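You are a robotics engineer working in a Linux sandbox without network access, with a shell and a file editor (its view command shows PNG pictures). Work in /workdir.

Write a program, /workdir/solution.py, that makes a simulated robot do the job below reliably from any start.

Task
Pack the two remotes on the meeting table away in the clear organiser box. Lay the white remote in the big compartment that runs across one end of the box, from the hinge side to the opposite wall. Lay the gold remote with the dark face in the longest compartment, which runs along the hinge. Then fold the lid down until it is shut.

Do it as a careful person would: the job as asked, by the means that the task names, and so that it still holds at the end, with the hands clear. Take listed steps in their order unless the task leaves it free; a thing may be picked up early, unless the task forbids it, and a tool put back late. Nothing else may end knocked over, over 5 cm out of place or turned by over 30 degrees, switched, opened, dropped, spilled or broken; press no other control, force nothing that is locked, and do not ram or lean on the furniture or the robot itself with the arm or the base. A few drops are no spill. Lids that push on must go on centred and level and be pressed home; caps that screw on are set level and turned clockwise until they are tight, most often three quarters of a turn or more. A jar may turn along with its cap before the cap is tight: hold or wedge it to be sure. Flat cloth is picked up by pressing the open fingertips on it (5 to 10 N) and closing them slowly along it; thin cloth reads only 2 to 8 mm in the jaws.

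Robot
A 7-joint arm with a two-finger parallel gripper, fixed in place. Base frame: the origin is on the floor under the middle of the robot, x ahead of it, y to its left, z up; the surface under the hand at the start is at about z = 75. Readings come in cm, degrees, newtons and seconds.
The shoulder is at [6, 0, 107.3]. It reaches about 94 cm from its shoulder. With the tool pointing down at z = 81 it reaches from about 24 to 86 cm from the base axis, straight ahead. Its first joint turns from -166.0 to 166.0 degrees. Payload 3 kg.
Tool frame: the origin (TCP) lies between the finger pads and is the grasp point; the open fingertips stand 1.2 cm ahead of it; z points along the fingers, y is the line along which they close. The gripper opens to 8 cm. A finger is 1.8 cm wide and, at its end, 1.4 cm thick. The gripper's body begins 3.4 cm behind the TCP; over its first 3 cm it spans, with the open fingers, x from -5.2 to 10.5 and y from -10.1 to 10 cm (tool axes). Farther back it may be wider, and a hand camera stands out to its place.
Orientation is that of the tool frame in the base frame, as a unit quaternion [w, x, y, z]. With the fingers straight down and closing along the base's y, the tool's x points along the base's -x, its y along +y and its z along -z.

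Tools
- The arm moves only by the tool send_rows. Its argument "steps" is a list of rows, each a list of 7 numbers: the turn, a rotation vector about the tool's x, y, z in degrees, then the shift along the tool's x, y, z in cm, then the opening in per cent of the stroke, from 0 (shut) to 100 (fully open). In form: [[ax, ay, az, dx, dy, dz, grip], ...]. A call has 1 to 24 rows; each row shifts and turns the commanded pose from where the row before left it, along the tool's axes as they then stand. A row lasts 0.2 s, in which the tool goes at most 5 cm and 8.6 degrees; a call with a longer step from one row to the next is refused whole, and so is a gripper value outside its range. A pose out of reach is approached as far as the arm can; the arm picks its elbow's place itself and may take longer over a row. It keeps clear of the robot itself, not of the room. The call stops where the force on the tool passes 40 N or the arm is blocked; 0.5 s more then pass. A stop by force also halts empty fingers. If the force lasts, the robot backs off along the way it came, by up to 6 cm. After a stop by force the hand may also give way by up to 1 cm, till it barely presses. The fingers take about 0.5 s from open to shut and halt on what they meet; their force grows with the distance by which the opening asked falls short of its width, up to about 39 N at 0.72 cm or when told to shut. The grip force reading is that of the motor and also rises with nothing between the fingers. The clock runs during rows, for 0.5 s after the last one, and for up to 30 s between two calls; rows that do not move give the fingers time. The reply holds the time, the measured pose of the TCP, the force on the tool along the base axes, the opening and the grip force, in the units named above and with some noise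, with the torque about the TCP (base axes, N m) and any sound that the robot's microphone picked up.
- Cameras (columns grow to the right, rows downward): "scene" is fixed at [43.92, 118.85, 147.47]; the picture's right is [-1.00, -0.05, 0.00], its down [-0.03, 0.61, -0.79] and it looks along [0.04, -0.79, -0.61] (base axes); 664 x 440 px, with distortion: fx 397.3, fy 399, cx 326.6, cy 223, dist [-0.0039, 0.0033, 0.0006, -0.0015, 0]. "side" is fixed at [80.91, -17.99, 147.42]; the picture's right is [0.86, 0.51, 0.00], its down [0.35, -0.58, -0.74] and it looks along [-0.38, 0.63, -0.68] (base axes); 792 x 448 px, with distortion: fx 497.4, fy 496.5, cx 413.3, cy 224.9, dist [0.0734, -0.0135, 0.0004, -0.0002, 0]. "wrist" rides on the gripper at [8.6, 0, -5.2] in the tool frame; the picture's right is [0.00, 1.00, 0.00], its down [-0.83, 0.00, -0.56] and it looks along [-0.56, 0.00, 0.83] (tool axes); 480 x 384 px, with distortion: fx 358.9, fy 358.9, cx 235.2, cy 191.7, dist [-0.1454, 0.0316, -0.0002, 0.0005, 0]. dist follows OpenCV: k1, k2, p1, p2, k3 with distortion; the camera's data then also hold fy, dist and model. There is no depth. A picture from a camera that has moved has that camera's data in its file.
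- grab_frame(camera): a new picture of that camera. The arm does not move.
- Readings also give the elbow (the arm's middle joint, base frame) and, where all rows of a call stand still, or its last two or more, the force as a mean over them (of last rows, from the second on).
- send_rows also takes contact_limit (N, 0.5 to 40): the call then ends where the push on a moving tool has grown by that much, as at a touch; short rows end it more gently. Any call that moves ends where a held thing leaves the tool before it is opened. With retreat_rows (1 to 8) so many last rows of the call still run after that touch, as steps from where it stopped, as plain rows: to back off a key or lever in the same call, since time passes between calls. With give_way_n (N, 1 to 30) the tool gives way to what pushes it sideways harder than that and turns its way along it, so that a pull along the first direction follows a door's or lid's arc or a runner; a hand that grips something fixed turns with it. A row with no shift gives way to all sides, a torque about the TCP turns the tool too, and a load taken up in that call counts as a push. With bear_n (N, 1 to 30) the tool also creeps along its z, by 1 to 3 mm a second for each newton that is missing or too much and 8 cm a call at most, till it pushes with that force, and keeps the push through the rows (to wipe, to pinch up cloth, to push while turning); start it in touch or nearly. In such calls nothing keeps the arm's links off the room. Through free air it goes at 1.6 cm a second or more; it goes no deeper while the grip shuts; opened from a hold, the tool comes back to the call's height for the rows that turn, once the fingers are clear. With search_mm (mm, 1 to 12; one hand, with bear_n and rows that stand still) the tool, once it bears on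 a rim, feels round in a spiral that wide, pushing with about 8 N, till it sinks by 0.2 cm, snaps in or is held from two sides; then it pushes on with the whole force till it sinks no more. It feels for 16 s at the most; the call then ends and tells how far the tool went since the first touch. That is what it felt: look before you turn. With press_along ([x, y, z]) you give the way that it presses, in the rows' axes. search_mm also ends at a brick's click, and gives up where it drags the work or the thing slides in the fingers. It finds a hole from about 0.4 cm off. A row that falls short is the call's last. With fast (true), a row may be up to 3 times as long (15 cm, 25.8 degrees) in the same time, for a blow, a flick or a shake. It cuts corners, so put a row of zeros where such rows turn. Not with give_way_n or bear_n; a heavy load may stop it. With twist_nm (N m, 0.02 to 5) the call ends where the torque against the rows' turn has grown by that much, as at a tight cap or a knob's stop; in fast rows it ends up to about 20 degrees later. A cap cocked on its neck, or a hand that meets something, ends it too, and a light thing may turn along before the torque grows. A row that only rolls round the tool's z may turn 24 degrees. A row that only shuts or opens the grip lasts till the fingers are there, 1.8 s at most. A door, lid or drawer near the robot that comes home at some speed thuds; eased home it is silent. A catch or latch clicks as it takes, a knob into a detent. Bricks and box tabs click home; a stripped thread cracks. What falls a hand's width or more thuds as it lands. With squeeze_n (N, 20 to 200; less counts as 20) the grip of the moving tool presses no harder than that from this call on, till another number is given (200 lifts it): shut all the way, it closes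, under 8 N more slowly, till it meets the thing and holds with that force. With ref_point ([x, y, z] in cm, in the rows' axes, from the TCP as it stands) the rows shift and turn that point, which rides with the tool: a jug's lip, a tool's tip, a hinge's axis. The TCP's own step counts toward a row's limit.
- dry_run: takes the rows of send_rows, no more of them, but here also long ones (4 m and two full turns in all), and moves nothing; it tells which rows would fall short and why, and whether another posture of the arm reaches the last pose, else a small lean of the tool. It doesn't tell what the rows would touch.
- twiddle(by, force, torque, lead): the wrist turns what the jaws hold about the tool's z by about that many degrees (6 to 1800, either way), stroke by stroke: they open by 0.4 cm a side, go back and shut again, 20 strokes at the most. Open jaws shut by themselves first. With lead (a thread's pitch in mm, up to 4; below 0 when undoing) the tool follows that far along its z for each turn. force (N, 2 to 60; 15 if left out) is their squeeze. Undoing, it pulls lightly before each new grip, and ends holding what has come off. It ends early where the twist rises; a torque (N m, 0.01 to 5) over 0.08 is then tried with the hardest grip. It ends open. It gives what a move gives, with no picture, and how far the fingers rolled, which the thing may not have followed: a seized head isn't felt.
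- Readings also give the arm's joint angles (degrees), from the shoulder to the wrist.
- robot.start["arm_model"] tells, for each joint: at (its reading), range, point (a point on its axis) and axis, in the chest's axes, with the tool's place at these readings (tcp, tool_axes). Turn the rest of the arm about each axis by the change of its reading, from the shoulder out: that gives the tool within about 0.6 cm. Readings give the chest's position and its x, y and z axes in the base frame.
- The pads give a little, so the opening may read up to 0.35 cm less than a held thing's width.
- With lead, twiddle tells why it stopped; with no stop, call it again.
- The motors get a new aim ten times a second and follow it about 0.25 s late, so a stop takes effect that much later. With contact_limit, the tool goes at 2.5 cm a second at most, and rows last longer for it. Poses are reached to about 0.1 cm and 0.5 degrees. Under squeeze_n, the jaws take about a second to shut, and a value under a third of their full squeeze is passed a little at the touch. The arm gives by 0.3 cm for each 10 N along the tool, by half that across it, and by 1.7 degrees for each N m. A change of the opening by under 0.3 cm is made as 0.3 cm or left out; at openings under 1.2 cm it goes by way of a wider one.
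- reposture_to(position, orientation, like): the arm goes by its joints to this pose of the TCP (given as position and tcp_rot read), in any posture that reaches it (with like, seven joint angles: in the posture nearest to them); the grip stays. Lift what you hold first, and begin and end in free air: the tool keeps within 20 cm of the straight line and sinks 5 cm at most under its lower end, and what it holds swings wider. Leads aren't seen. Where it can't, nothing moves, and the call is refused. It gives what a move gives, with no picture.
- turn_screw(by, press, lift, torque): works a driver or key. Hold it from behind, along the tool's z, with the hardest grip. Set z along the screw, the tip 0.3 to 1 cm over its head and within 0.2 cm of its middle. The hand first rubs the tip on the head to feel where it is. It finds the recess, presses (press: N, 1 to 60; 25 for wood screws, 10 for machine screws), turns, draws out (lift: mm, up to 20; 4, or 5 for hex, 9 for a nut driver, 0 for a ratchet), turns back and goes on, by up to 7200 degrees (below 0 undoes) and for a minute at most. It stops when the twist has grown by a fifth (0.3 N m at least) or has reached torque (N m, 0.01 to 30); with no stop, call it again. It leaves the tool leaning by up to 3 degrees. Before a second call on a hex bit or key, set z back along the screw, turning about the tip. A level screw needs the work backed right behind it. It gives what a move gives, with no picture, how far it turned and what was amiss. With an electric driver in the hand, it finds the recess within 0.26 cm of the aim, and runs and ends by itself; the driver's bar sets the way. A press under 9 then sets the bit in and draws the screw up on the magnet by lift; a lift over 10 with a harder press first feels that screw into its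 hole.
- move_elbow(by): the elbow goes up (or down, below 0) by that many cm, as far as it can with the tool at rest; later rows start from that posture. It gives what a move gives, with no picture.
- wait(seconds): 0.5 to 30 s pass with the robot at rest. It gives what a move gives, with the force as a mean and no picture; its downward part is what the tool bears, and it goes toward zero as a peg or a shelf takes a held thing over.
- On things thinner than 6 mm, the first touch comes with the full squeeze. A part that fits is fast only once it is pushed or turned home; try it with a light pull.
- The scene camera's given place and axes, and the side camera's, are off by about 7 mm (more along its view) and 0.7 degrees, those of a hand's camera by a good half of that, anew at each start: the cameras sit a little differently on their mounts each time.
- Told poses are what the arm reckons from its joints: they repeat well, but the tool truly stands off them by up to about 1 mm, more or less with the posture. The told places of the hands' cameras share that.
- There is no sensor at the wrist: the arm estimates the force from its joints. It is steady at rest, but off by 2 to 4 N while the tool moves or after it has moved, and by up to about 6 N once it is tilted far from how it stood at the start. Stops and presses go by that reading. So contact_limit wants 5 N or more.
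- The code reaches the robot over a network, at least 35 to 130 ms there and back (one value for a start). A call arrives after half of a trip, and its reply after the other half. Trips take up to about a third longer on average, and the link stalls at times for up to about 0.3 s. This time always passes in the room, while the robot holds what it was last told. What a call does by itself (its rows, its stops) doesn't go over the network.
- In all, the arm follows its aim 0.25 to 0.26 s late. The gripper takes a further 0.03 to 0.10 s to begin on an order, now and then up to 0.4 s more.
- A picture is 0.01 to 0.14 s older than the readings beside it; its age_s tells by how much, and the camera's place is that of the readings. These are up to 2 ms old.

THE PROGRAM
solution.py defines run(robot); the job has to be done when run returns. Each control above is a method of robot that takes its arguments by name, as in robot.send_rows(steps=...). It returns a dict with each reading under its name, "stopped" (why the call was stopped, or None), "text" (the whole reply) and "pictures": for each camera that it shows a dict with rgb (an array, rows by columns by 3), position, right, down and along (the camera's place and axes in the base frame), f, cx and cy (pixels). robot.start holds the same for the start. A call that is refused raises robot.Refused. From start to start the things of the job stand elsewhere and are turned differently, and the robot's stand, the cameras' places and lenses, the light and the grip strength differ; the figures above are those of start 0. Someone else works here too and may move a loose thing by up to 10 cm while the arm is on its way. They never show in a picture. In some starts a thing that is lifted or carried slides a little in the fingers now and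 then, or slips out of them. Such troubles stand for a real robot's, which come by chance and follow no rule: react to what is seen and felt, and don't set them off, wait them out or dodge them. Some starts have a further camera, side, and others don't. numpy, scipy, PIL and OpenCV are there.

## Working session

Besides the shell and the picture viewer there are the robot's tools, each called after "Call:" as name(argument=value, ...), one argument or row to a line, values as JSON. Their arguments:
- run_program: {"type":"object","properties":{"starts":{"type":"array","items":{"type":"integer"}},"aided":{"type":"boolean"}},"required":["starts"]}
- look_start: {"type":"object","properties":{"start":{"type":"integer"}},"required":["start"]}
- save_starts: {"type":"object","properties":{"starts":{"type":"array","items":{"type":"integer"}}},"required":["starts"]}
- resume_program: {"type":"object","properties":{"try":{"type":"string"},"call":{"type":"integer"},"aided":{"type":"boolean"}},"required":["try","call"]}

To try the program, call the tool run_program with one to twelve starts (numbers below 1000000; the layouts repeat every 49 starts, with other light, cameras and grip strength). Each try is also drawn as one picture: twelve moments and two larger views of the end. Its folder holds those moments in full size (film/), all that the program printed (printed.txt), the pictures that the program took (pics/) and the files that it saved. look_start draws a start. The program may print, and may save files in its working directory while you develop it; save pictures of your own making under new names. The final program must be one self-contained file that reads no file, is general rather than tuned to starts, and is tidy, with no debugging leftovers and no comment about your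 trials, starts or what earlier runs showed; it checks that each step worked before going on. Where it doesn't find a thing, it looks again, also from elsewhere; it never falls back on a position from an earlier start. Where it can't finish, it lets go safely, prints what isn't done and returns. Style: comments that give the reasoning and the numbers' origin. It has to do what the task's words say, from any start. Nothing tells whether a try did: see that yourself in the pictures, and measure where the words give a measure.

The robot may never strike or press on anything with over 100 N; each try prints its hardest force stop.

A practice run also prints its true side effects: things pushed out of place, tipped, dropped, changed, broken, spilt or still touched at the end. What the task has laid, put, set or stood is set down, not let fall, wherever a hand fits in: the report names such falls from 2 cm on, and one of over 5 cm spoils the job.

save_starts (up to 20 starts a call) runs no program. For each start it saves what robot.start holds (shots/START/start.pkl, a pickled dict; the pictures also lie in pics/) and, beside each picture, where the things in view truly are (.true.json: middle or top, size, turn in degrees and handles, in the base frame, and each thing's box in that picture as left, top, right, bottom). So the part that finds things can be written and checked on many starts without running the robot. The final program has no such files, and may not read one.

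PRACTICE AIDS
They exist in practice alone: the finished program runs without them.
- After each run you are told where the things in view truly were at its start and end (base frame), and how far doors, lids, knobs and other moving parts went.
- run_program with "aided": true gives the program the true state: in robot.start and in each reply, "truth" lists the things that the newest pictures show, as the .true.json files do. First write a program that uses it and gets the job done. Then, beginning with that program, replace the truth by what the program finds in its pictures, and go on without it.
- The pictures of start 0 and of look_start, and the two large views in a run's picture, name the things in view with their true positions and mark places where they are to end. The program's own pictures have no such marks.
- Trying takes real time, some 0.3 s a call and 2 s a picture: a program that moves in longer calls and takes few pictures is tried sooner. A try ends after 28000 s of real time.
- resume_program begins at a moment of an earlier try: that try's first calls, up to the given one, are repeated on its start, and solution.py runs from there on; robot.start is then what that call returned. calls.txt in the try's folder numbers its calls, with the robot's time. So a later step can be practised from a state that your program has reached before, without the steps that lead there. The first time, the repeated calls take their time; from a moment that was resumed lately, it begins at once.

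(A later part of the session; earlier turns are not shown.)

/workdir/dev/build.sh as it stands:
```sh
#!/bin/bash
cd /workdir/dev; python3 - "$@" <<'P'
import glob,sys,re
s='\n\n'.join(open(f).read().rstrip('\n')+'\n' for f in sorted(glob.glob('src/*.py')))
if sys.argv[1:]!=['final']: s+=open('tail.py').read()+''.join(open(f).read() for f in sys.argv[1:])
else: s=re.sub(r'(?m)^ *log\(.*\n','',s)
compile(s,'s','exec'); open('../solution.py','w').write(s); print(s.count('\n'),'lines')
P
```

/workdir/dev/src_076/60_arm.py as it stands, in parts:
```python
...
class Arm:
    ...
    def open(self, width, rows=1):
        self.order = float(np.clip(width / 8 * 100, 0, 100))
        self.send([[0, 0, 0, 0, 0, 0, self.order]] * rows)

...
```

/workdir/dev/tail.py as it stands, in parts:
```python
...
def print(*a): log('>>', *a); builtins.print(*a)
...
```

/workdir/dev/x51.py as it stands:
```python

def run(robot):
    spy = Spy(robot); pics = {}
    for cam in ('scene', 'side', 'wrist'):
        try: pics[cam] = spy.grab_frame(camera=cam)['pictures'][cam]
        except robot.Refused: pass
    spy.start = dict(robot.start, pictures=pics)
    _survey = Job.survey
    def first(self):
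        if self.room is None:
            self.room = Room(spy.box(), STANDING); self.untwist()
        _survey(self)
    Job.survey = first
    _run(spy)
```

```bash
cd /workdir/dev; cat src/50_plan.py
```

```text
# ---------------------------------------------------------------- plans

SAFE = 0.3  # least gap: the box is known to about 0.15, the tool to 0.1
RELEASE = 0.5  # how much wider than a remote the fingers open inside the box
HIGH = 107.0  # a TCP height that passes over the standing lid, whose latch is at 102
ALOFT = 115.0  # high enough for a move by the joints, which may sag 5 cm
LIFT = 6.5  # takes a remote from the table to 1 above the box's rim
ROOMY = 1.2  # a gap that allows for cut corners in quick moves
FORK_GAP = 5.2  # keeps the upper finger 0.5 over the shut lid while the lower one is under its lip

Grip = namedtuple("Grip", "tool opening along bite blind lean")
# How the hand takes the lid: the greatest lean, the lip's v, and the camera's side.  The more
# the finger leans the less the lip slides off it, but beyond 55 the housing meets the table.
Hold = namedtuple("Hold", "lean v side")
HOLDS = [Hold(*hold) for hold in itertools.product((54, 48, 42), (LIP_V, -LIP_V), (-1, 1))]


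def blend(a, b, t):
    """A pose between two others; the hand rolls the way that its last joint allows."""
    roll = heading(a) + t * (heading(b) - heading(a))
    return aimed(a.p + t * (b.p - a.p), unit(a.R[:, 2] + t * (b.R[:, 2] - a.R[:, 2])), roll)


def fill(poses, step, swing):
    """The way through poses in steps of at most that length and about that turn."""
    way = []
    for a, b in zip(poses, poses[1:]):
        least = max(a.apart(b)[0] / step, abs(heading(b) - heading(a)) / swing, 1)
        for count in np.ceil(least * 1.3 ** np.arange(18)).astype(int):
            part = [blend(a, b, (i + 1) / count) for i in range(count)]
            if max(last.apart(pose)[1] for last, pose in zip([a] + part, part)) < 1.2 * swing:
                break
        way += part
    return way


def plan_escape(room, tool, opening, remote=None, held=None):
    """A pose with room around it, reached by a short straight move that comes no nearer to anything."""
    now = room.clearance(stack([tool]), opening, remote, held)[0]
    if now >= ROOMY:
        return tool

    def cost(end):
        steps = Pose(np.linspace(tool.p, end.p, 13)[1:], np.tile(tool.R, (12, 1, 1)))
        gaps = room.clearance(steps, opening, remote, held)
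        return 10 * max(now - gaps.min(), 0) - min(gaps[-1], ROOMY) + 0.03 * tool.apart(end)[0]

    shifts = grid([-6, -3, -0.6, 0, 3], [-3, 0, 3], [0, 1, 3, 7]) @ room.box.R.T
    return min((within_reach(tool.moved(shift)) for shift in shifts), key=cost)


def plan_route(room, start, end, *hand):
    """The lowest clear way between two poses: straight, by a point before the box, or over it."""
    def at_least(tool, z):
        return within_reach(tool.moved(UP * (z - tool.p[2]))) if tool.p[2] < z - 0.1 else tool

    if np.all(np.less(start.apart(end), (3, 15))):
        gaps = room.clearance(stack([start] + fill([start, end], 0.3, 2)), *hand)
        if gaps.min() > min(gaps[0], gaps[-1], 1.0) - 0.1:
            return [end]
    first, last = plan_escape(room, start, *hand), plan_escape(room, end, *hand)
    least = min(1.0, room.clearance(stack([first, last]), *hand).min() - 0.1)
    low, high = sorted([first.p[2], last.p[2]])
    for z in sorted({max(z, low) for z in (low, low + 2, low + 4, high, 90, 96, HIGH, HIGH + 6)}):
        a, b = at_least(first, z), at_least(last, z)
        middle = blend(a, b, 0.5)
        vias = [room.box([u, v, middle.p[2]]) for u, v in ((-10, 12), (-6, -4), (-18, 0), (-8, 27), (-20, 22))]
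        vias.sort(key=lambda p: np.linalg.norm(p - middle.p))
        for via in [[]] + [[aimed(p, middle.R[:, 2], heading(middle))] for p in vias]:
            steps = stack(fill([first, a, *via, b, last], 0.7, 4))
            if (overreach(steps).max() < max(overreach(start), 0) + 0.3
                    and room.clearance(steps, *hand).min() >= least):
                way = [start, first, a, *via, b, last, end]
                return [pose for before, pose in zip(way, way[1:]) if pose is not before]
    return None


def plan_grips(room, remote, pose, sure=False):
    """Clear grips across a remote's width that are in reach, the best first.

    A grip near an end leaves the other end free to go into the box first.  Pitching the
    tool gains reach; a slight roll or a shallow bite lifts the hand over the box's rim.
    With sure, only plain deep grips count, and only with room to spare.
    """
    end = remote.length / 2 - 1.25  # the pads just fit between here and the rounded corners
    choices = ([-1, 1], [0, -10, 10, -20, 20], [0], [1.6]) if sure else (
        [-1, -0.75, -0.5, 0, 0.5, 0.75, 1], [0, -10, 10, -20, 20, -28, 28, -35, 35],
        [0, -3, 3, -6, 6, -9, 9], [1.6, 1.35, 1.15, 0.9, 0.7])
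    along, pitch, roll, depth, flip = grid(*choices, [0, 180]).T
    R = tilted(0, pitch, roll) @ tilted(flip, 0, 0) @ DOWN
    tips = (grid([-0.9, 0.9], [-remote.width / 2, remote.width / 2], [1.2]) @ np.swapaxes(R, 1, 2))[..., 2]
    p = np.c_[along * end - 0.6 * R[:, 0, 2], 0 * along, -depth - tips.min(axis=1)]
    bite = depth - remote.width * np.abs(R[:, 2, 1])  # of the higher finger
    tools = pose @ Pose(p, R)
    blind = R[:, 0, 0] * along > 0  # the camera looks at the short end and misses a slide
    cost = (3 * (1.6 - bite) + 1 - np.abs(along) + 0.02 * np.abs(pitch) + 0.03 * np.abs(roll) + 1.5 * blind
            + 0.2 * np.maximum(overreach(tools) + 3, 0) + 0.002 * np.abs(heading(tools) - 45))
    usable = (overreach(tools) < -1.5) & ~blind if sure else (overreach(tools) < 0) & (bite > 0.45)
    usable = np.flatnonzero(usable & (stretch(tools.moved(LIFT * UP)) > 22.5))  # it must lift straight up
    housing = Pose(p, R).only(usable)(HOUSING)
    usable = usable[beyond(outline(remote, housing), housing[..., 2]).min(axis=1, initial=9) > 0.5]
    found = []
    for play, risk in ((2.0, 0), (1.1, 0.3), (RELEASE + 0.1, 1.0))[:1 if sure else 3]:
        if usable.size:
            clear = room.clearance(tools.only(usable), remote.width + play, remote) >= (1.0 if sure else 0.25)
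            found += [(cost[i] + risk, Grip(tools.only(i), remote.width + play, along[i], bite[i], blind[i],
                                            pitch[i] * np.sign(along[i]))) for i in usable[clear]]
            usable = usable[~clear]
    return [grip for _, grip in sorted(found, key=lambda entry: entry[0])]


def flip_grips(grips):
    """Of some grips, those from which a remote can be turned face up, the best first.

    The more the hand leans back to take it, the less it must lean after.  It is taken by
    its battery cover's end, as trailing might slide the cover open.
    """
    grips = [grip for grip in grips if grip.along == -1 and grip.lean >= 20 and grip.bite > 1.1 and not grip.blind]
    return sorted(grips, key=lambda grip: -grip.lean)


def touches(spots):
    """Tool poses that set the shut fingertips down on some spots, and for each a cost: flat tips hold best."""
    spot, yaw, pitch, roll = grid(range(len(spots)), range(0, 360, 15), range(-40, 41, 10), range(-30, 31, 10)).T
    R = tilted(yaw, pitch, roll) @ DOWN
    hand = np.r_[finger_points(0), HOUSING] @ np.swapaxes(R, 1, 2)
    touching = hand[..., 2:] < hand[..., 2:].min(axis=1, keepdims=True) + 0.05
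    p = spots[spot.astype(int)] - (hand * touching).sum(axis=1) / touching.sum(axis=1)
    return Pose(p, R), 0.03 * np.abs(pitch) + 0.06 * np.abs(roll)


def plan_presses(room, remote, pose):
    """Touches on a remote's display or logo, clear of its keys, and their costs."""
    tools, cost = touches(np.outer([-1, 1], [remote.length / 2 - 1.3, 0, 0]))
    hand, tools = tools(np.r_[finger_points(0), HOUSING]), pose @ tools
    first, last = remote.keys
    keys = outside(hand - [(first + last) / 2, 0, 0], ((last - first) / 2, remote.width / 2), 0)
    usable = np.flatnonzero((beyond(keys, hand[..., 2] - 0.1).min(axis=1) > 0.5) & (overreach(tools) < 0))
    usable = usable[room.clearance(tools.only(usable), 0, remote) > SAFE]
    return tools.only(usable), cost[usable]


def plan_topple(room, remote, pose, backwards):
    """Touches on the upper edge of a standing remote, each with the stroke that tips it over:
    backwards, to lie face up, unless there is more space on its other side.  It falls by
    itself once that edge has gone 1.7 and sunk 0.2."""
    def space(way):
        body = pose(remote_points(remote) * [0.85, 1, 1])  # its ends may slide along a wall
        gaps = room.gap(body + np.arange(0.5, 4.1, 0.25)[:, None, None] * way, remote).min(axis=1)
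        return np.logical_and.accumulate(gaps > 0.2).sum()

    way = max(backwards, -backwards, key=space)
    stroke = 2.5 * way - 0.2 * UP
    for spot in pose([0, 0, -THICK / 2]) + remote.width / 2 * UP + np.outer([0.4, 0.65], way):
        tools, cost = touches(spot[None])
        # Behind the touch the edge must be free to rise by 22 degrees, or the remote slides along upright.
        free = ((tools(finger_points(0)) - spot) @ (UP + 0.4 * way)).min(axis=1) > -0.1
        gaps = np.min([room.clearance(tools.moved(part * stroke), 0, remote) for part in (0, 0.5, 1)], axis=0)
        usable = free & (overreach(tools) < 0) & (gaps > 0.1)  # by the hinge wall there is no more room than that
        for i in sorted(np.flatnonzero(usable), key=lambda i: 0.1 * cost[i] - min(gaps[i], 0.7))[:8]:
            yield tools.only(i), stroke


def plan_slide(room, remote, pose, wood):
    """A press and a short straight drag over bare table that bring a remote to where it
    has a sure grip."""
    presses, cost = plan_presses(room, remote, pose)
    body = pose(remote_points(remote))
    least = min(room.gap(body, remote).min() - 0.1, 1.0)
    options = []
    for shift in grid(range(-26, 27, 2), range(-26, 27, 2), [0]):
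        length = np.linalg.norm(shift)
        swept = body + np.linspace(0, 1, int(length / 1.5) + 2)[:, None, None] * shift
        if 0 < length < 27 and room.gap(swept, remote).min() > least:
            new = swept[outline(remote, pose.local(swept)) > 2]
            options.append((length + (150 * wood.doubt(new) if new.size else 0), length, shift))
    for _, length, shift in sorted(options, key=lambda option: option[0]):
        if not plan_grips(room, remote, pose.moved(shift), sure=True):
            continue
        # Pulled by its leading end a remote follows; pushed, it may swing round.
        rank = cost - unit((presses.p - pose.p) * [1, 1, 0]) @ shift / length
        usable = np.argsort(rank)
        for part in np.linspace(1, 0, int(length / 2) + 2):
            tools = presses.only(usable).moved(part * shift)
            if usable.size:
                usable = usable[(overreach(tools) < 0) & (room.clearance(tools, 0, remote) > SAFE)]
        for i in usable[:4]:
            yield presses.only(i), shift


def plan_staging(room, remote, ending, wood):
    """The tool poses ending, given in the frame of the remote as they leave it, so placed that it
    lies on bare table near its compartment and has a sure grip while the lid stands.  One that
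    stays face down needs a grip for turning it over."""
    flip = len(ending) > 1
    useful = flip_grips if remote is BACKS[remote.name] and not flip else list
    u, v, yaw = grid(range(-24, 13, 3), range(-24, 43, 3), range(0, 360, 30)).T
    places = room.box @ Pose(np.c_[u, v, 0 * u + FACE], tilted(yaw, 0, 0))
    trail = 1 + 0.5 * flip  # one that is turned over trails along the table
    bodies = places(remote_points(remote) * [trail, 1, 1])
    apart = np.minimum(room.gap(bodies, remote), outside(room.box.local(bodies) - BOX_MIDDLE, BOX_HALF, 2))
    reach = np.max([overreach(places @ tool) for tool in ending], axis=0)
    cost = np.linalg.norm(np.c_[u, v] - BAYS[remote.name][0][:2], axis=1)
    for i in sorted(np.flatnonzero((reach < -2) & (apart.min(axis=1) > 2)),
                    key=lambda i: cost[i] + 150 * wood.doubt(bodies[i])):
        tools = [places.only(i) @ tool for tool in ending]
        if (room.clearance(stack(tools), remote.width + 2, remote).min() > SAFE
                and useful(plan_grips(room.with_lid(STANDING), remote, places.only(i), sure=True))):
            yield tools


def plan_flip(remote, held):
    """Tool poses that turn a remote end over end, in the frame of the remote as they leave it.

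    It hangs just past upright, its free end on the table.  The hand sinks and draws away a third
    faster than it tips, so that it trails, cannot jam, and turns between the pads until it lies.
    The hand straightens meanwhile, to keep the camera off the table.
    """
    down_it = held.R[:, 0] * np.sign(held.R[0, 0])
    length = held.p @ down_it + remote.length / 2
    tip = np.radians(np.linspace(6, 84, 14))
    height = np.maximum(length * np.cos(tip), 1.7)  # the fingertips reach 1.35 under the TCP
    lean = np.minimum(96 - np.degrees(np.arcsin(down_it[2])), np.interp(height, [1.7, 10.5], [10, 76]))
    x = length * (1 - 1.3 * (1 - np.sin(tip))) - remote.length / 2
    return [Pose(np.array([x, 0, z - THICK]), tilted(0, lean, 0) @ DOWN) for x, z, lean in zip(x, height, lean)]


def settled(held):
    """A remote's pose in the tool's frame once the pads have squared and centred it."""
    x, y = unit(held.R[:, 0] * [1, 0, 1]), np.array([0, np.sign(held.R[1, 1]), 0])
    return Pose(held.p * [1, 0, 1], np.c_[x, y, np.cross(x, y)])


def fall(pose):
    """How far a remote's middle sinks from this pose until it lies on the box's floor."""
    return pose.p[..., 2] - (pose.R[..., 2, 2] + 1) * THICK / 2 - FLOOR


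def plan_layings(room, remote, held):
    """The lowest laying of a held remote into its compartment either way round, as (fall, tool pose).

    The fingers' roots barely fit between the walls, and the hand is too wide to stand
    upright beside the lid.  So the remote goes in aslant, its free end on the floor.
    """
    bay, body = Bay(room, remote), remote_points(remote)
    direction = BAYS[remote.name][2]
    slack = bay.half - np.roll([remote.length / 2 + 1.2, remote.width / 2], direction // 90)

    def judge(x, way):
        u, v, yaw, slope, roll = x
        R = tilted(direction + way + yaw, slope, roll)
        z = FLOOR + 0.1 - (body @ np.swapaxes(R, 1, 2))[..., 2].min(axis=1)
        laid = room.box @ Pose(bay.middle + np.c_[u, v, z], R)
        tools = laid @ held.inverse()
        gap = np.minimum(bay.clearance(tools, remote.width + RELEASE), bay.gap(laid(body)).min(axis=1) - 0.3)
        return fall(laid), np.maximum(SAFE - gap, overreach(tools) + 0.5), tools

    def cost(x, way):
        height, lack, _ = judge(x, way)
        return height + 0.02 * np.abs(x[2]) + 0.02 * np.abs(x[4]) + 20 * np.maximum(lack, 0)

    found = []
    for way in (0, 180):
        x = differential_evolution(cost, [(-s, s) for s in slack] + [(-12, 12), (-36, 36), (-38, 38)], (way,),
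                                   maxiter=80, tol=0.005, seed=0, polish=False, vectorized=True,
                                   updating="deferred").x
        height, lack, tools = judge(x[:, None], way)
        if lack[0] < 0.03 and height[0] < 4.3:
            found.append((height[0], Pose(tools.p[0], tools.R[0])))
    return found


def fork(box, angle, hold, deep, back=0.0):
    """The tool with the lid's front edge between its open fingers and a lip on the lower one.

    The lip is a ledge 0.5 wide on the lid's wall.  With deep 0 the fingertip just reaches that
    wall; more goes further in along the fingers.  back takes the lower finger off the lip.
    """
    R = box.R @ tilted(0, -min(hold.lean, 96 - angle), 0) @ tilted(90 * hold.side, 0, 0) @ DOWN
    lip = lid_frame(box, angle)([-LIP, hold.v, 0.15])
    return Pose(lip + R @ [0, (FORK_GAP / 2 - back) * hold.side, deep - 0.62], R)


def plan_swing(box, hold, down):
    """The way from above the standing lid to before the shut one, or the reverse.

    The lid clings to the pad and the box slides very easily, so the finger keeps to the lip's
    circle.  Going down it starts deep, for the upper finger to tip the lid by its top face.
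    Going up it keeps off the lid's wall, which would tip the box, and allows for the 0.4 by
    which the empty box creeps; it leaves along the fingers, so as not to drag the lid.
    """
    angles = np.r_[-3, 0, 2, 5, np.linspace(8, STANDING + (-1.5 if down else 0.7), 14)]
    depths = np.interp(angles, *(([2, 8, 50, 73], [0.05, 0.6, 0.6, 1.6]) if down else ([45, 72], [0, -0.18])))
    arc = [fork(box, angle, hold, deep) for angle, deep in zip(angles, depths)]
    way = [arc[0].moved(box.R @ [-3, 0, 1.5]), arc[0].moved(box.R @ [-1.5, 0, 0]), *arc]
    if down:
        return [fork(box, STANDING, hold, deep, back=1.8) for deep in (-5, depths[-1])] + way[::-1]
    return way + [fork(box, angles[-1], hold, deep) for deep in (-1.5, -5)]


def plan_raise(box, side, skew):
    """The way on which one finger raises a fallen lid by its edge on one side until it stands.

    The finger goes under it 6.2 from the hinge: further out only its tip fits, and much nearer it
    would tip the box.  The skew keeps the other finger off the lid.  The hand leans more as soon as
    the table allows, so that the edge stays on the finger.  Near the top, where the lid hardly
    presses, the finger slides outwards; there its own error turns the lid least.  It goes on
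    by 1, or 3.5 degrees, as the box creeps away from it and the edge rides on its thinner tip.
    """
    arc = []
    for angle in np.linspace(FALLEN, STANDING - 3.5, 23):
        lean, radius = np.interp(angle, [150, 180, FALLEN], [70, 61, 52]), np.interp(angle, [92, 112], [17, 6.2])
        R = box.R @ tilted(side * (90 + skew), lean, 0) @ tilted(180, 0, 0) @ DOWN
        edge = lid_frame(box, angle)([-radius, side * 17.2, Room.lid_top])
        deep = np.interp(angle, [130, FALLEN], [1.0, 0.35])
        arc.append(Pose(edge - R @ [0.9, side * (FORK_GAP / 2 + 1.4), -deep], R))
    outward, backward = box.R @ [0, side, 0], box.R @ [1, 0, 0]
    return [arc[0].moved(2.5 * outward + 4 * UP), arc[0].moved(2.5 * outward), *arc,
            arc[-1].moved(backward + 0.5 * outward), arc[-1].moved(2 * backward + 4 * outward)]
```

```bash
cd /workdir/dev; cat tail.py; cat > ../solution.py <<'E'
import numpy as np
from PIL import Image
def show(r):
    print(r['text'][:900])
    for k in ('position','tcp_rot','ft_force','moment','grip_width','gripper_force','joint angles','stopped'): print('  ',k, r.get(k))
    for t in r.get('truth', []) or []: print('   T', t)
def run(robot):
    show(robot.start)
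    for cam in ('scene','side','wrist'):
        r = robot.grab_frame(camera=cam); show(r) if cam=='wrist' else None
    show(robot.wait(seconds=0.5))
    r = robot.send_rows(steps=[[0,0,0,0,0,0,0]]); show(r)
    for cam in ('scene','side','wrist'):
        r = robot.grab_frame(camera=cam)
    show(r)
E
```

```text
# ---- development wrapper
import pickle, time, traceback, builtins
_run = run
np.set_printoptions(precision=2, suppress=True, linewidth=220)
_log = open('log.txt', 'w')
def log(*a): builtins.print(*a, file=_log, flush=True)
def print(*a): log('>>', *a); builtins.print(*a)
NAMES = ('white office remote', 'gold remote')
class Spy:
    def __init__(s, robot):
        s.r = robot; s.start = robot.start; s.Refused = robot.Refused; s.n = 0; s.last = robot.start; s.T = {}; s.note(robot.start); s.prev = ''
    def note(s, o):
        tr = o.get('truth')
        if tr:
            for t in (tr['things'] if isinstance(tr, dict) and 'things' in tr else tr): s.T[t['name']] = t
    def box(s):
        T = s.T; L = np.array(T["organiser's left compartment"]['top']); K = np.array(T["organiser's long back compartment"]['top'])
        a = T["organiser's left compartment"]['yaw'] + 90; u = np.array([np.cos(np.radians(a)), np.sin(np.radians(a))]); v = np.array([-u[1], u[0]])
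        c = (L[:2] - .25 * u - 11.7 * v + K[:2] - 4.75 * u + 5.2 * v + np.array(T['organiser lid']['pivot'][:2]) - 10.35 * u) / 3
        return level(c[0], c[1], 0, a)
    def __getattr__(s, name):
        def call(**kw):
            try: o = getattr(s.r, name)(**kw)
            except s.Refused as e:
                log('REFUSED', name, e); raise
            s.n += 1; s.note(o)
            who = '<'.join(f.name for f in traceback.extract_stack()[-2:1:-1] if f.name not in ('send', 'run', '<module>', '_run', 'g', 'shot', 'move'))[:50]
            if name == 'grab_frame':
                d = dict(o['pictures'][kw['camera']]); d['reading'] = {k: v for k, v in s.last.items() if k not in ('pictures', 'truth')}; d['truth'] = dict(s.T); d['who'] = who
                pickle.dump(d, open(f"p{s.n:03d}_{kw['camera']}.pkl", 'wb'))
                log(f"#{s.n} pic {kw['camera']} {who}")
            elif name == 'dry_run':
                if 'every row' not in o['text']: log(f"#{s.n} dry {o['text'][:260]}")
            else:
                s.last = o
                log(f"#{s.n} t{o.get('t')} {name if name != 'send_rows' else ''} {who} n{len(kw.get('steps', []))} p{o['position']} F{o['ft_force']} w{o['grip_width']} q{np.round(o['joint angles']).astype(int).tolist()} {(o['stopped'] or '')[:70]}", o.get('heard') or '', list(o.get('pictures') or []) if s.n < 6 else '')
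                if s.T:
                    try:
                        B = s.box(); L = s.T.get('organiser lid', {})
                        line = f"     lid {L.get('now')} box {B.p[:2].round(1)} {B.yaw:.0f}" + ''.join(f" | {B.local(s.T[k]['centre']).round(1)} {wrap(s.T[k].get('yaw') + 90 - B.yaw):.0f} {s.T[k].get('tilt')}" for k in NAMES if k in s.T)
                    except KeyError as e: line = f'     no {e}'
                    if line != s.prev: log(line)
                    s.prev = line
            return o
        return call
def _wrap(name):
    f = getattr(Job, name)
    def g(self, *a, **k):
        t = time.time(); r = f(self, *a, **k)
        log(f'== {name} box {self.room.box.p[:2]} {self.room.box.yaw:.2f} fix {self.fix} {time.time() - t:.1f}s', r if name == 'refit_box' else '')
        return r
    setattr(Job, name, g)
for _n in ('survey', 'refit_box'): _wrap(_n)
def run(robot):
    _run(Spy(robot))
```

Call:
resume_program(
  try="076_start248",
  call=47,
  aided=true,
)

```text
start 248: the program ran to its end; ended at 102 s after 8 calls; force stops 0; side effects: remote b is still touched; picture: runs/077_start248/film.png
truly, at the start (base frame, cm): white office remote middle [62.7, 61.6, 75.9], turned 95.0 degrees; organiser's left compartment top [58.7, 47.7, 75.2], turned -90.0 degrees; gold remote middle [34.9, 55.8, 75.9], turned -25.0 degrees; organiser's long back compartment top [63.2, 30.8, 75.2], turned -90.0 degrees; organiser lid middle [69.1, 36.0, 90.4], turned to 86.0 degrees (shut 0.0, open 191.0)
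truly, at the end (base frame, cm): white office remote middle [60.8, 65.7, 75.9], turned 95.0 degrees; organiser's left compartment top [58.7, 47.7, 75.2], turned -90.0 degrees; gold remote middle [34.9, 55.8, 75.9], turned -25.0 degrees; organiser's long back compartment top [63.2, 30.8, 75.2], turned -90.0 degrees; organiser lid middle [69.1, 36.0, 90.4], turned to 86.0 degrees (shut 0.0, open 191.0); power key middle [59.6, 65.6, 76.9], slid to -0.0 (shut 0.0, open 0.1); minus key middle [59.7, 64.1, 76.9], slid to -0.0 (shut 0.0, open 0.1); plus key middle [59.5, 67.1, 76.9], slid to -0.0 (shut 0.0, open 0.1); mode key middle [61.3, 64.8, 76.9], slid to -0.0 (shut 0.0, open 0.1); fan key middle [61.2, 66.6, 76.9], slid to -0.0 (shut 0.0, open 0.1); sleep key middle [62.6, 65.9, 76.9], slid to -0.0 (shut 0.0, open 0.1); swing key middle [62.7, 64.6, 76.9], slid to -0.0 (shut 0.0, open 0.1); turbo key middle [62.5, 67.1, 76.9], slid to -0.0 (shut 0.0, open 0.1); organiser box middle [58.5, 36.0, 77.7], turned -90.0 degrees; organiser latch middle [67.0, 36.0, 101.0], turned to 26.0 degrees (shut 0.0, open 80.0)
truly, parts that move: organiser lid turns from 0 (shut) to 191 (open) degrees: 86 at the start, 86 to 86 on the way, 86 at the end; organiser latch turns from 0 (shut) to 80 (open) degrees: 26 at the start, 26 to 26 on the way, 26 at the end; plus key slides from 0 (shut) to 1 (open) mm: -0 at the start, -0 to -0 on the way, -0 at the end; minus key slides from 0 (shut) to 1 (open) mm: -0 at the start, -0 to -0 on the way, -0 at the end; power key slides from 0 (shut) to 1 (open) mm: -0 at the start, -0 to -0 on the way, -0 at the end; fan key slides from 0 (shut) to 1 (open) mm: -0 at the start, -0 to -0 on the way, -0 at the end; mode key slides from 0 (shut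) to 1 (open) mm: -0 at the start, -0 to -0 on the way, -0 at the end; clean key slides from 0 (shut) to 1 (open) mm: -0 at the start, -0 to -0 on the way, -0 at the end
 gripper_force None
   joint angles None
   stopped None
   T {'name': 'white office remote', 'centre': [60.8, 65.7, 75.9], 'size': [4.9, 15.0, 1.8], 'yaw': 95.0, 'tilt': 0, 'foot_top_z': [75.0, 76.9]}
   T {'name': "organiser's left compartment", 'top': [58.7, 47.7, 75.2], 'size': [10.0, 18.5], 'yaw': -90.0}
   T {'name': 'gold remote', 'centre': [34.9, 55.8, 75.9], 'size': [4.7, 13.7, 1.8], 'yaw': -25.0, 'tilt': 0, 'foot_top_z': [75.0, 76.8]}
   T {'name': "organiser's long back compartment", 'top': [63.2, 30.8, 75.2], 'size': [23.1, 9.6], 'yaw': -90.0}
   T {'name': 'organiser lid', 'centre': [69.1, 36.0, 90.4], 'handles': [[67.6, 32.6, 100.4]], 'moves': 'turns', 'axis': [0.0, 1.0, 0.0], 'pivot': [68.8, 36.0, 80.3], 'now': 86.0, 'shut_open': [0.0, 191.0]}
   T {'name': 'power key', 'centre': [59.6, 65.6, 76.9], 'handles': [[59.6, 65.6, 77.0]], 'moves': 'slides', 'axis': [0.0, 0.0, -1.0], 'now': -0.0, 'shut_open': [0.0, 0.1]}
   T {'name': 'minus key', 'centre': [59.7, 64.1, 76.9], 'handles': [[59.7, 64.1, 77.0]], 'moves': 'slides', 'axis': [0.0, 0.0, -1.0], 'now': -0.0, 'shut_open': [0.0, 0.1]}
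   T {'name': 'plus key', 'centre': [59.5, 67.1, 76.9], 'handles': [[59.5, 67.1, 77.0]], 'moves': 'slides', 'axis': [0.0, 0.0, -1.0], 'now': -0.0, 'shut_open': [0.0, 0.1]}
   T {'name': 'mode key', 'centre': [61.3, 64.8, 76.9], 'handles': [[61.3, 64.8, 77.0]], 'moves': 'slides', 'axis': [0.0, 0.0, -1.0], 'now': -0.0, 'shut_open': [0.0, 0.1]}
   T {'name': 'fan key', 'centre': [61.2, 66.6, 76.9], 'handles': [[61.2, 66.6, 77.0]], 'moves': 'slides', 'axis': [0.0, 0.0, -1.0], 'now': -0.0, 'shut_open': [0.0, 0.1]}
   T {'name': 'sleep key', 'centre': [62.6, 65.9, 76.9], 'handles': [[62.6, 65.9, 77.0]], 'moves': 'slides', 'axis': [0.0, 0.0, -1.0], 'now': -0.0, 'shut_open': [0.0, 0.1]}
   T {'name': 'swing key', 'centre': [62.7, 64.6, 76.9], 'handles': [[62.7, 64.6, 77.0]], 'moves': 'slides', 'axis': [0.0, 0.0, -1.0], 'now': -0.0, 'shut_open': [0.0, 0.1]}
   T {'name': 'turbo key', 'centre': [62.5, 67.1, 76.9], 'handles': [[62.5, 67.1, 77.0]], 'moves': 'slides', 'axis': [0.0, 0.0, -1.0], 'now': -0.0, 'shut_open': [0.0, 0.1]}
   T {'name': 'organiser box', 'centre': [58.5, 36.0, 77.7], 'size': [34.1, 19.6, 5.5], 'yaw': -90.0, 'tilt': 0, 'foot_top_z': [75.0, 80.5]}
   T {'name': 'organiser latch', 'centre': [67.0, 36.0, 101.0], 'handles': [[66.4, 36.0, 101.3]], 'moves': 'turns', 'axis': [0.0, 1.0, 0.0], 'pivot': [68.0, 36.0, 100.6], 'now': 26.0, 'shut_open': [0.0, 80.0]}
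```

```bash
cd /workdir; grep -v "^   T " runs/077_start248/printed.txt | cut -c1-700; cat runs/077_start248/calls.txt | tail -10
```

```text
t: 98.7
position: [54.11, 65.23, 76.66]
tcp_rot: [-0.011, 0.969, 0.045, 0.241]
ft_force: [1.7, -0.7, 0.9]
moment: [0.03, 0.22, 0.07]
grip_width: 6.9
gripper_force: 0.0
joint angles: [57.2, 66.7, -1.9, 63.1, -34.1, 37.0, -103.5]
elbow: [23.69, 27.01, 112.2]
joints allow a turn about the tool's z of: [250.0, -110.0]
chest position: [0.01, 0.0, 107.3]
chest axes: [[1.0, 0.0, 0.0], [0.0, 1.0, 0.0], [0.0, 0.0, 1.0]]
   position [54.11, 65.23, 76.66]
   tcp_rot [-0.011, 0.969, 0.045, 0.241]
   ft_force [1.7, -0.7, 0.9]
   moment [0.03, 0.22, 0.07]
   grip_width 6.9
   gripper_force 0.0
   joint angles [57.2, 66.7, -1.9, 63.1, -34.1, 37.0, -103.5]
   stopped None
taken
   position None
   tcp_rot None
   ft_force None
   moment None
   grip_width None
   gripper_force None
   joint angles None
   stopped None
t: 100.0
position: [54.1, 65.22, 76.65]
tcp_rot: [-0.01, 0.969, 0.045, 0.241]
ft_force: [1.9, -0.7, 0.8]
mean force: [1.91, -0.76, 0.81]
moment: [0.03, 0.24, 0.06]
grip_width: 6.9
gripper_force: 0.0
joint angles: [57.2, 66.7, -1.9, 63.1, -34.0, 37.1, -103.5]
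elbow: [23.69, 27.01, 112.2]
chest position: [0.01, 0.0, 107.3]
chest axes: [[1.0, 0.0, 0.0], [0.0, 1.0, 0.0], [0.0, 0.0, 1.0]]
   position [54.1, 65.22, 76.65]
   tcp_rot [-0.01, 0.969, 0.045, 0.241]
   ft_force [1.9, -0.7, 0.8]
   moment [0.03, 0.24, 0.06]
   grip_width 6.9
   gripper_force 0.0
   joint angles [57.2, 66.7, -1.9, 63.1, -34.0, 37.1, -103.5]
   stopped None
t: 101.5
position: [54.09, 65.21, 76.61]
tcp_rot: [-0.014, 0.969, 0.044, 0.241]
ft_force: [1.1, -1.7, 0.4]
mean force: [1.53, -1.37, 0.57]
moment: [0.15, 0.18, 0.11]
grip_width: 4.91
gripper_force: 37.4
joint angles: [57.2, 66.5, -2.0, 63.6, -34.2, 36.4, -103.1]
elbow: [23.7, 27.01, 112.3]
joints allow a turn about the tool's z of: [250.0, -110.0]
chest position: [0.01, 0.0, 107.3]
chest axes: [[1.0, 0.0, 0.0], [0.0, 1.0, 0.0], [0.0, 0.0, 1.0]]
   position [54.09, 65.21, 76.61]
   tcp_rot [-0.014, 0.969, 0.044, 0.241]
   ft_force [1.1, -1.7, 0.4]
   moment [0.15, 0.18, 0.11]
   grip_width 4.91
   gripper_force 37.4
   joint angles [57.2, 66.5, -2.0, 63.6, -34.2, 36.4, -103.1]
   stopped None
taken
   position None
   tcp_rot None
   ft_force None
   moment None
   grip_width None
   gripper_force None
   joint angles None
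   stopped None
46 96.7 s send_rows
47 98.7 s send_rows
48 98.7 s grab_frame
49 98.8 s grab_frame
50 98.9 s grab_frame
51 100.0 s wait
52 101.5 s send_rows
53 101.5 s grab_frame
54 101.6 s grab_frame
55 101.7 s grab_frame
```

```bash
cd /workdir/dev; cat > ../solution.py <<'E'
def show(r):
    print(r['text'][:900])
    for t in r.get('truth', []) or []:
        if 'remote' in t['name']: print('   T', t)
def run(robot):
    show(robot.start)
    for cam in ('scene','side','wrist'):
        r = robot.grab_frame(camera=cam)
    show(r)
    show(robot.wait(seconds=0.5))
E
```

```text
(no output)
```

Call:
resume_program(
  try="076_start248",
  call=48,
  aided=true,
)

```text
start 248: the program ran to its end; ended at 101 s after 4 calls; force stops 1, the hardest at 40 N; side effects: none; picture: runs/078_start248/film.png
truly, at the start (base frame, cm): white office remote middle [62.7, 61.6, 75.9], turned 95.0 degrees; organiser's left compartment top [58.7, 47.7, 75.2], turned -90.0 degrees; gold remote middle [34.9, 55.8, 75.9], turned -25.0 degrees; organiser's long back compartment top [63.2, 30.8, 75.2], turned -90.0 degrees; organiser lid middle [69.1, 36.0, 90.4], turned to 86.0 degrees (shut 0.0, open 191.0)
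truly, at the end (base frame, cm): white office remote middle [60.8, 65.8, 75.9], turned 95.0 degrees; organiser's left compartment top [58.7, 47.7, 75.2], turned -90.0 degrees; gold remote middle [34.9, 55.8, 75.9], turned -25.0 degrees; organiser's long back compartment top [63.2, 30.8, 75.2], turned -90.0 degrees; organiser lid middle [69.1, 36.0, 90.4], turned to 86.0 degrees (shut 0.0, open 191.0); power key middle [59.6, 65.7, 76.9], slid to -0.0 (shut 0.0, open 0.1); plus key middle [59.5, 67.2, 76.9], slid to -0.0 (shut 0.0, open 0.1); minus key middle [59.7, 64.1, 76.9], slid to -0.0 (shut 0.0, open 0.1); fan key middle [61.2, 66.7, 76.9], slid to -0.0 (shut 0.0, open 0.1); mode key middle [61.3, 64.9, 76.9], slid to -0.0 (shut 0.0, open 0.1); sleep key middle [62.6, 65.9, 76.9], slid to -0.0 (shut 0.0, open 0.1); turbo key middle [62.5, 67.2, 76.9], slid to -0.0 (shut 0.0, open 0.1); swing key middle [62.7, 64.7, 76.9], slid to -0.0 (shut 0.0, open 0.1); organiser box middle [58.5, 36.0, 77.7], turned -90.0 degrees; organiser latch middle [67.0, 36.0, 101.0], turned to 26.0 degrees (shut 0.0, open 80.0)
truly, parts that move: organiser lid turns from 0 (shut) to 191 (open) degrees: 86 at the start, 86 to 86 on the way, 86 at the end; power key slides from 0 (shut) to 1 (open) mm: -0 at the start, -0 to -0 on the way, -0 at the end; plus key slides from 0 (shut) to 1 (open) mm: -0 at the start, -0 to -0 on the way, -0 at the end; minus key slides from 0 (shut) to 1 (open) mm: -0 at the start, -0 to -0 on the way, -0 at the end; fan key slides from 0 (shut) to 1 (open) mm: -0 at the start, -0 to -0 on the way, -0 at the end; mode key slides from 0 (shut) to 1 (open) mm: -0 at the start, -0 to -0 on the way, -0 at the end; sleep key slides from 0 (shut) to 1 (open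) mm: -0 at the start, -0 to -0 on the way, -0 at the end; turbo key slides from 0 (shut) to 1 (open) mm: -0 at the start, -0 to -0 on the way, -0 at the end
t: 99.5
position: [54.01, 65.27, 76.59]
tcp_rot: [-0.012, 0.969, 0.044, 0.241]
ft_force: [2.2, 2.0, 0.3]
mean force: [0.38, -1.56, 3.25]
moment: [-0.15, 0.12, -0.08]
grip_width: 5.8
gripper_force: 0.0
joint angles: [57.2, 66.7, -1.9, 63.3, -34.1, 36.8, -103.3]
elbow: [23.7, 27.01, 112.19]
joints allow a turn about the tool's z of: [250.0, -110.0]
chest position: [0.01, 0.0, 107.3]
chest axes: [[1.0, 0.0, 0.0], [0.0, 1.0, 0.0], [0.0, 0.0, 1.0]]
stops so far: 1, the hardest at 40 N
stopped in row 1: the force on the tool passed its limit at 40 N (the readings are from after the stop); the commanded pose is now the measured one
   T {'name': 'white office remote', 'centre': [60.8, 65.8, 75.9], 'size': [4.9, 15.0, 1.8], 'yaw': 95.0, 'tilt': 0, 'foot_top_z': [75.0, 76.8]}
   T {'name': 'gold remote', 'centre': [34.9, 55.8, 75.9], 'size': [4.7, 13.7, 1.8], 'yaw': -25.0, 'tilt': 0, 'foot_top_z': [75.0, 76.8]}
taken
   T {'name': 'white office remote', 'centre': [60.8, 65.8, 75.9], 'size': [4.9, 15.0, 1.8], 'yaw': 95.0, 'tilt': 0, 'foot_top_z': [75.0, 76.8]}
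   T {'name': 'gold remote', 'centre': [34.9, 55.8, 75.9], 'size': [4.7, 13.7, 1.8], 'yaw': -25.0, 'tilt': 0, 'foot_top_z': [75.0, 76.8]}
t: 100.8
position: [54.02, 65.28, 76.62]
tcp_rot: [-0.012, 0.969, 0.044, 0.242]
ft_force: [2.2, 2.0, -0.1]
mean force: [2.24, 1.97, -0.09]
moment: [-0.14, 0.12, -0.08]
grip_width: 5.79
gripper_force: 0.0
joint angles: [57.2, 66.6, -2.0, 63.3, -34.1, 36.7, -103.2]
elbow: [23.7, 27.02, 112.31]
chest position: [0.01, 0.0, 107.3]
chest axes: [[1.0, 0.0, 0.0], [0.0, 1.0, 0.0], [0.0, 0.0, 1.0]]
stops so far: 1, the hardest at 40 N
   T {'name': 'white office remote', 'centre': [60.8, 65.8, 75.9], 'size': [4.9, 15.0, 1.8], 'yaw': 95.0, 'tilt': 0, 'foot_top_z': [75.0, 76.8]}
   T {'name': 'gold remote', 'centre': [34.9, 55.8, 75.9], 'size': [4.7, 13.7, 1.8], 'yaw': -25.0, 'tilt': 0, 'foot_top_z': [75.0, 76.8]}
```

```bash
cd /workdir/dev; sed -n 66,130p ../runs/076_start248/calls.txt | tr '\n' ';'; python3 - <<'P'
from PIL import Image
import glob
fs=['067','073','077','081','088','092','096','100']
ims=[Image.open(f'../runs/076_start248/pics/{f}_wrist.png') for f in fs]
W=Image.new('RGB',(480*4,384*2))
for i,im in enumerate(ims): W.paste(im,((i%4)*480,(i//4)*384))
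W.save('/tmp/m.png')
P
./build.sh x51.py
```

```text
66 166.0 s dry_run;67 167.9 s dry_run;68 168.7 s send_rows;69 168.8 s dry_run;70 170.6 s send_rows;71 170.7 s grab_frame;72 172.3 s send_rows;73 174.3 s send_rows;74 175.8 s send_rows;75 175.8 s grab_frame;76 177.4 s send_rows;77 177.6 s grab_frame;78 177.7 s grab_frame;79 178.7 s grab_frame;80 179.1 s dry_run;81 182.0 s send_rows;82 183.6 s send_rows;83 183.7 s grab_frame;84 185.4 s dry_run;85 185.4 s dry_run;86 186.2 s send_rows;87 186.3 s grab_frame;88 188.2 s dry_run;89 188.3 s dry_run;90 189.0 s send_rows;91 189.1 s grab_frame;92 192.6 s send_rows;93 194.0 s send_rows;94 195.6 s send_rows;95 195.9 s dry_run;96 198.2 s send_rows;97 199.2 s send_rows;98 199.3 s grab_frame;99 202.5 s grab_frame;100 202.6 s grab_frame;101 214.1 s dry_run;102 215.5 s send_rows;103 215.5 s grab_frame;104 217.0 s dry_run;105 220.3 s send_rows;106 220.4 s grab_frame;107 244.6 s grab_frame;108 244.7 s grab_frame;109 250.6 s dry_run;110 254.0 s send_rows;111 254.1 s grab_frame;112 256.4 s dry_run;113 258.6 s dry_run;114 259.6 s send_rows;115 259.7 s dry_run;116 261.5 s send_rows;117 261.6 s grab_frame;118 263.2 s send_rows;119 265.2 s send_rows;120 266.7 s send_rows;121 266.8 s grab_frame;122 268.4 s send_rows;123 268.4 s grab_frame;124 268.5 s grab_frame;125 269.5 s grab_frame;126 270.6 s dry_run;127 274.0 s send_rows;128 275.9 s send_rows;129 276.0 s grab_frame;130 279.3 s send_rows;1884 lines
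```

View /tmp/m.png

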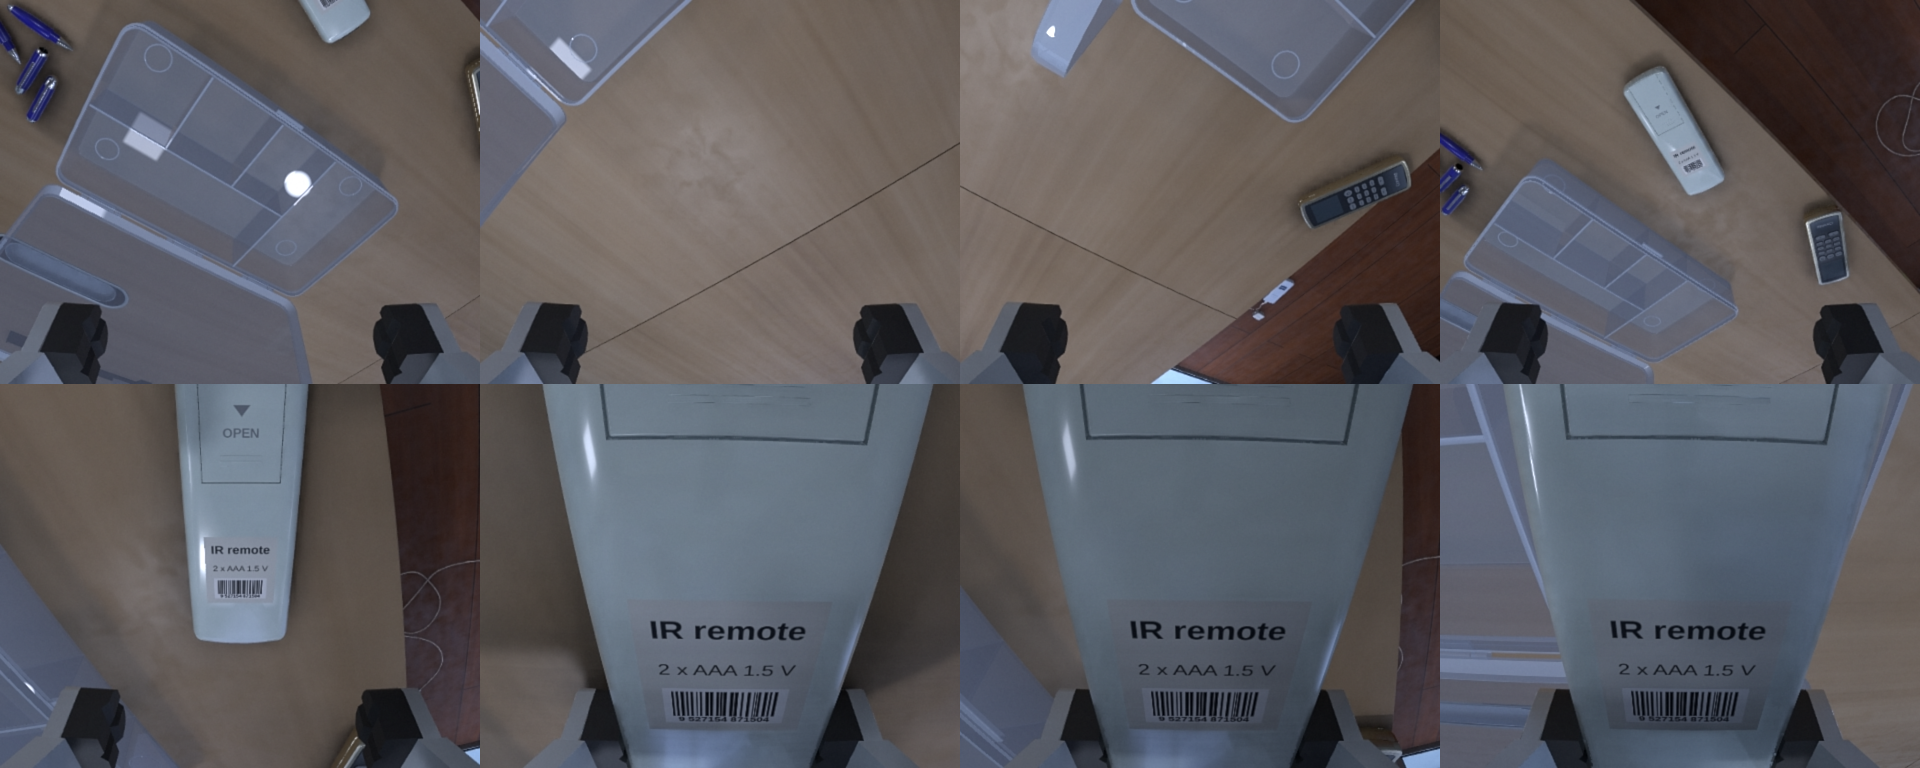

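Call:
resume_program(
  try="076_start248",
  call=53,
  aided=true,
)

```text
start 248: the program ran to its end; ended at 342 s after 116 calls; force stops 1, the hardest at 40 N; side effects: gold remote was let fall 4 cm into its place; picture: runs/079_start248/film.png
truly, at the start (base frame, cm): white office remote middle [62.7, 61.6, 75.9], turned 95.0 degrees; organiser's left compartment top [58.7, 47.7, 75.2], turned -90.0 degrees; gold remote middle [34.9, 55.8, 75.9], turned -25.0 degrees; organiser's long back compartment top [63.2, 30.8, 75.2], turned -90.0 degrees; organiser lid middle [69.1, 36.0, 90.4], turned to 86.0 degrees (shut 0.0, open 191.0)
truly, at the end (base frame, cm): white office remote middle [58.7, 48.0, 76.2], turned 90.0 degrees; organiser's left compartment top [58.7, 47.6, 75.2], turned -90.0 degrees; gold remote middle [62.5, 30.4, 76.1], turned -4.0 degrees; organiser's long back compartment top [63.2, 30.7, 75.2], turned -90.0 degrees; organiser lid middle [58.7, 35.9, 81.3], turned to -0.0 degrees (shut 0.0, open 191.0); organiser latch middle [48.0, 35.9, 80.0], turned to 26.0 degrees (shut 0.0, open 80.0); organiser box middle [58.4, 35.9, 77.7], turned -90.0 degrees; timer key middle [61.2, 28.3, 77.1], slid to -0.0 (shut 0.0, open 0.1); eco key middle [61.3, 29.2, 77.1], slid to -0.0 (shut 0.0, open 0.1); swing key middle [61.3, 30.2, 77.1], slid to -0.0 (shut 0.0, open 0.1); minus key middle [61.4, 27.2, 77.1], slid to -0.0 (shut 0.0, open 0.1); mode key middle [61.4, 31.3, 77.1], slid to -0.0 (shut 0.0, open 0.1); clean key middle [62.3, 28.2, 77.1], slid to -0.0 (shut 0.0, open 0.1); quiet key middle [62.4, 29.2, 77.1], slid to -0.0 (shut 0.0, open 0.1); sleep key middle [62.5, 30.1, 77.1], slid to -0.0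 (shut 0.0, open 0.1); fan key middle [62.6, 31.3, 77.1], slid to -0.0 (shut 0.0, open 0.1)
truly, parts that move: organiser lid turns from 0 (shut) to 191 (open) degrees: 86 at the start, -0 to 86.1 on the way, -0 at the end; power key slides from 0 (shut) to 1 (open) mm: -0 at the start, -0 to -0 on the way, -0 at the end; plus key slides from 0 (shut) to 1 (open) mm: -0 at the start, -0 to -0 on the way, -0 at the end; minus key slides from 0 (shut) to 1 (open) mm: -0 at the start, -0 to -0 on the way, -0 at the end; fan key slides from 0 (shut) to 1 (open) mm: -0 at the start, -0 to -0 on the way, -0 at the end; mode key slides from 0 (shut) to 1 (open) mm: -0 at the start, -0 to -0 on the way, -0 at the end; sleep key slides from 0 (shut) to 1 (open) mm: -0 at the start, -0 to -0 on the way, -0 at the end; turbo key slides from 0 (shut) to 1 (open) mm: -0 at the start, -0 to -0 on the way, -0 at the end
```

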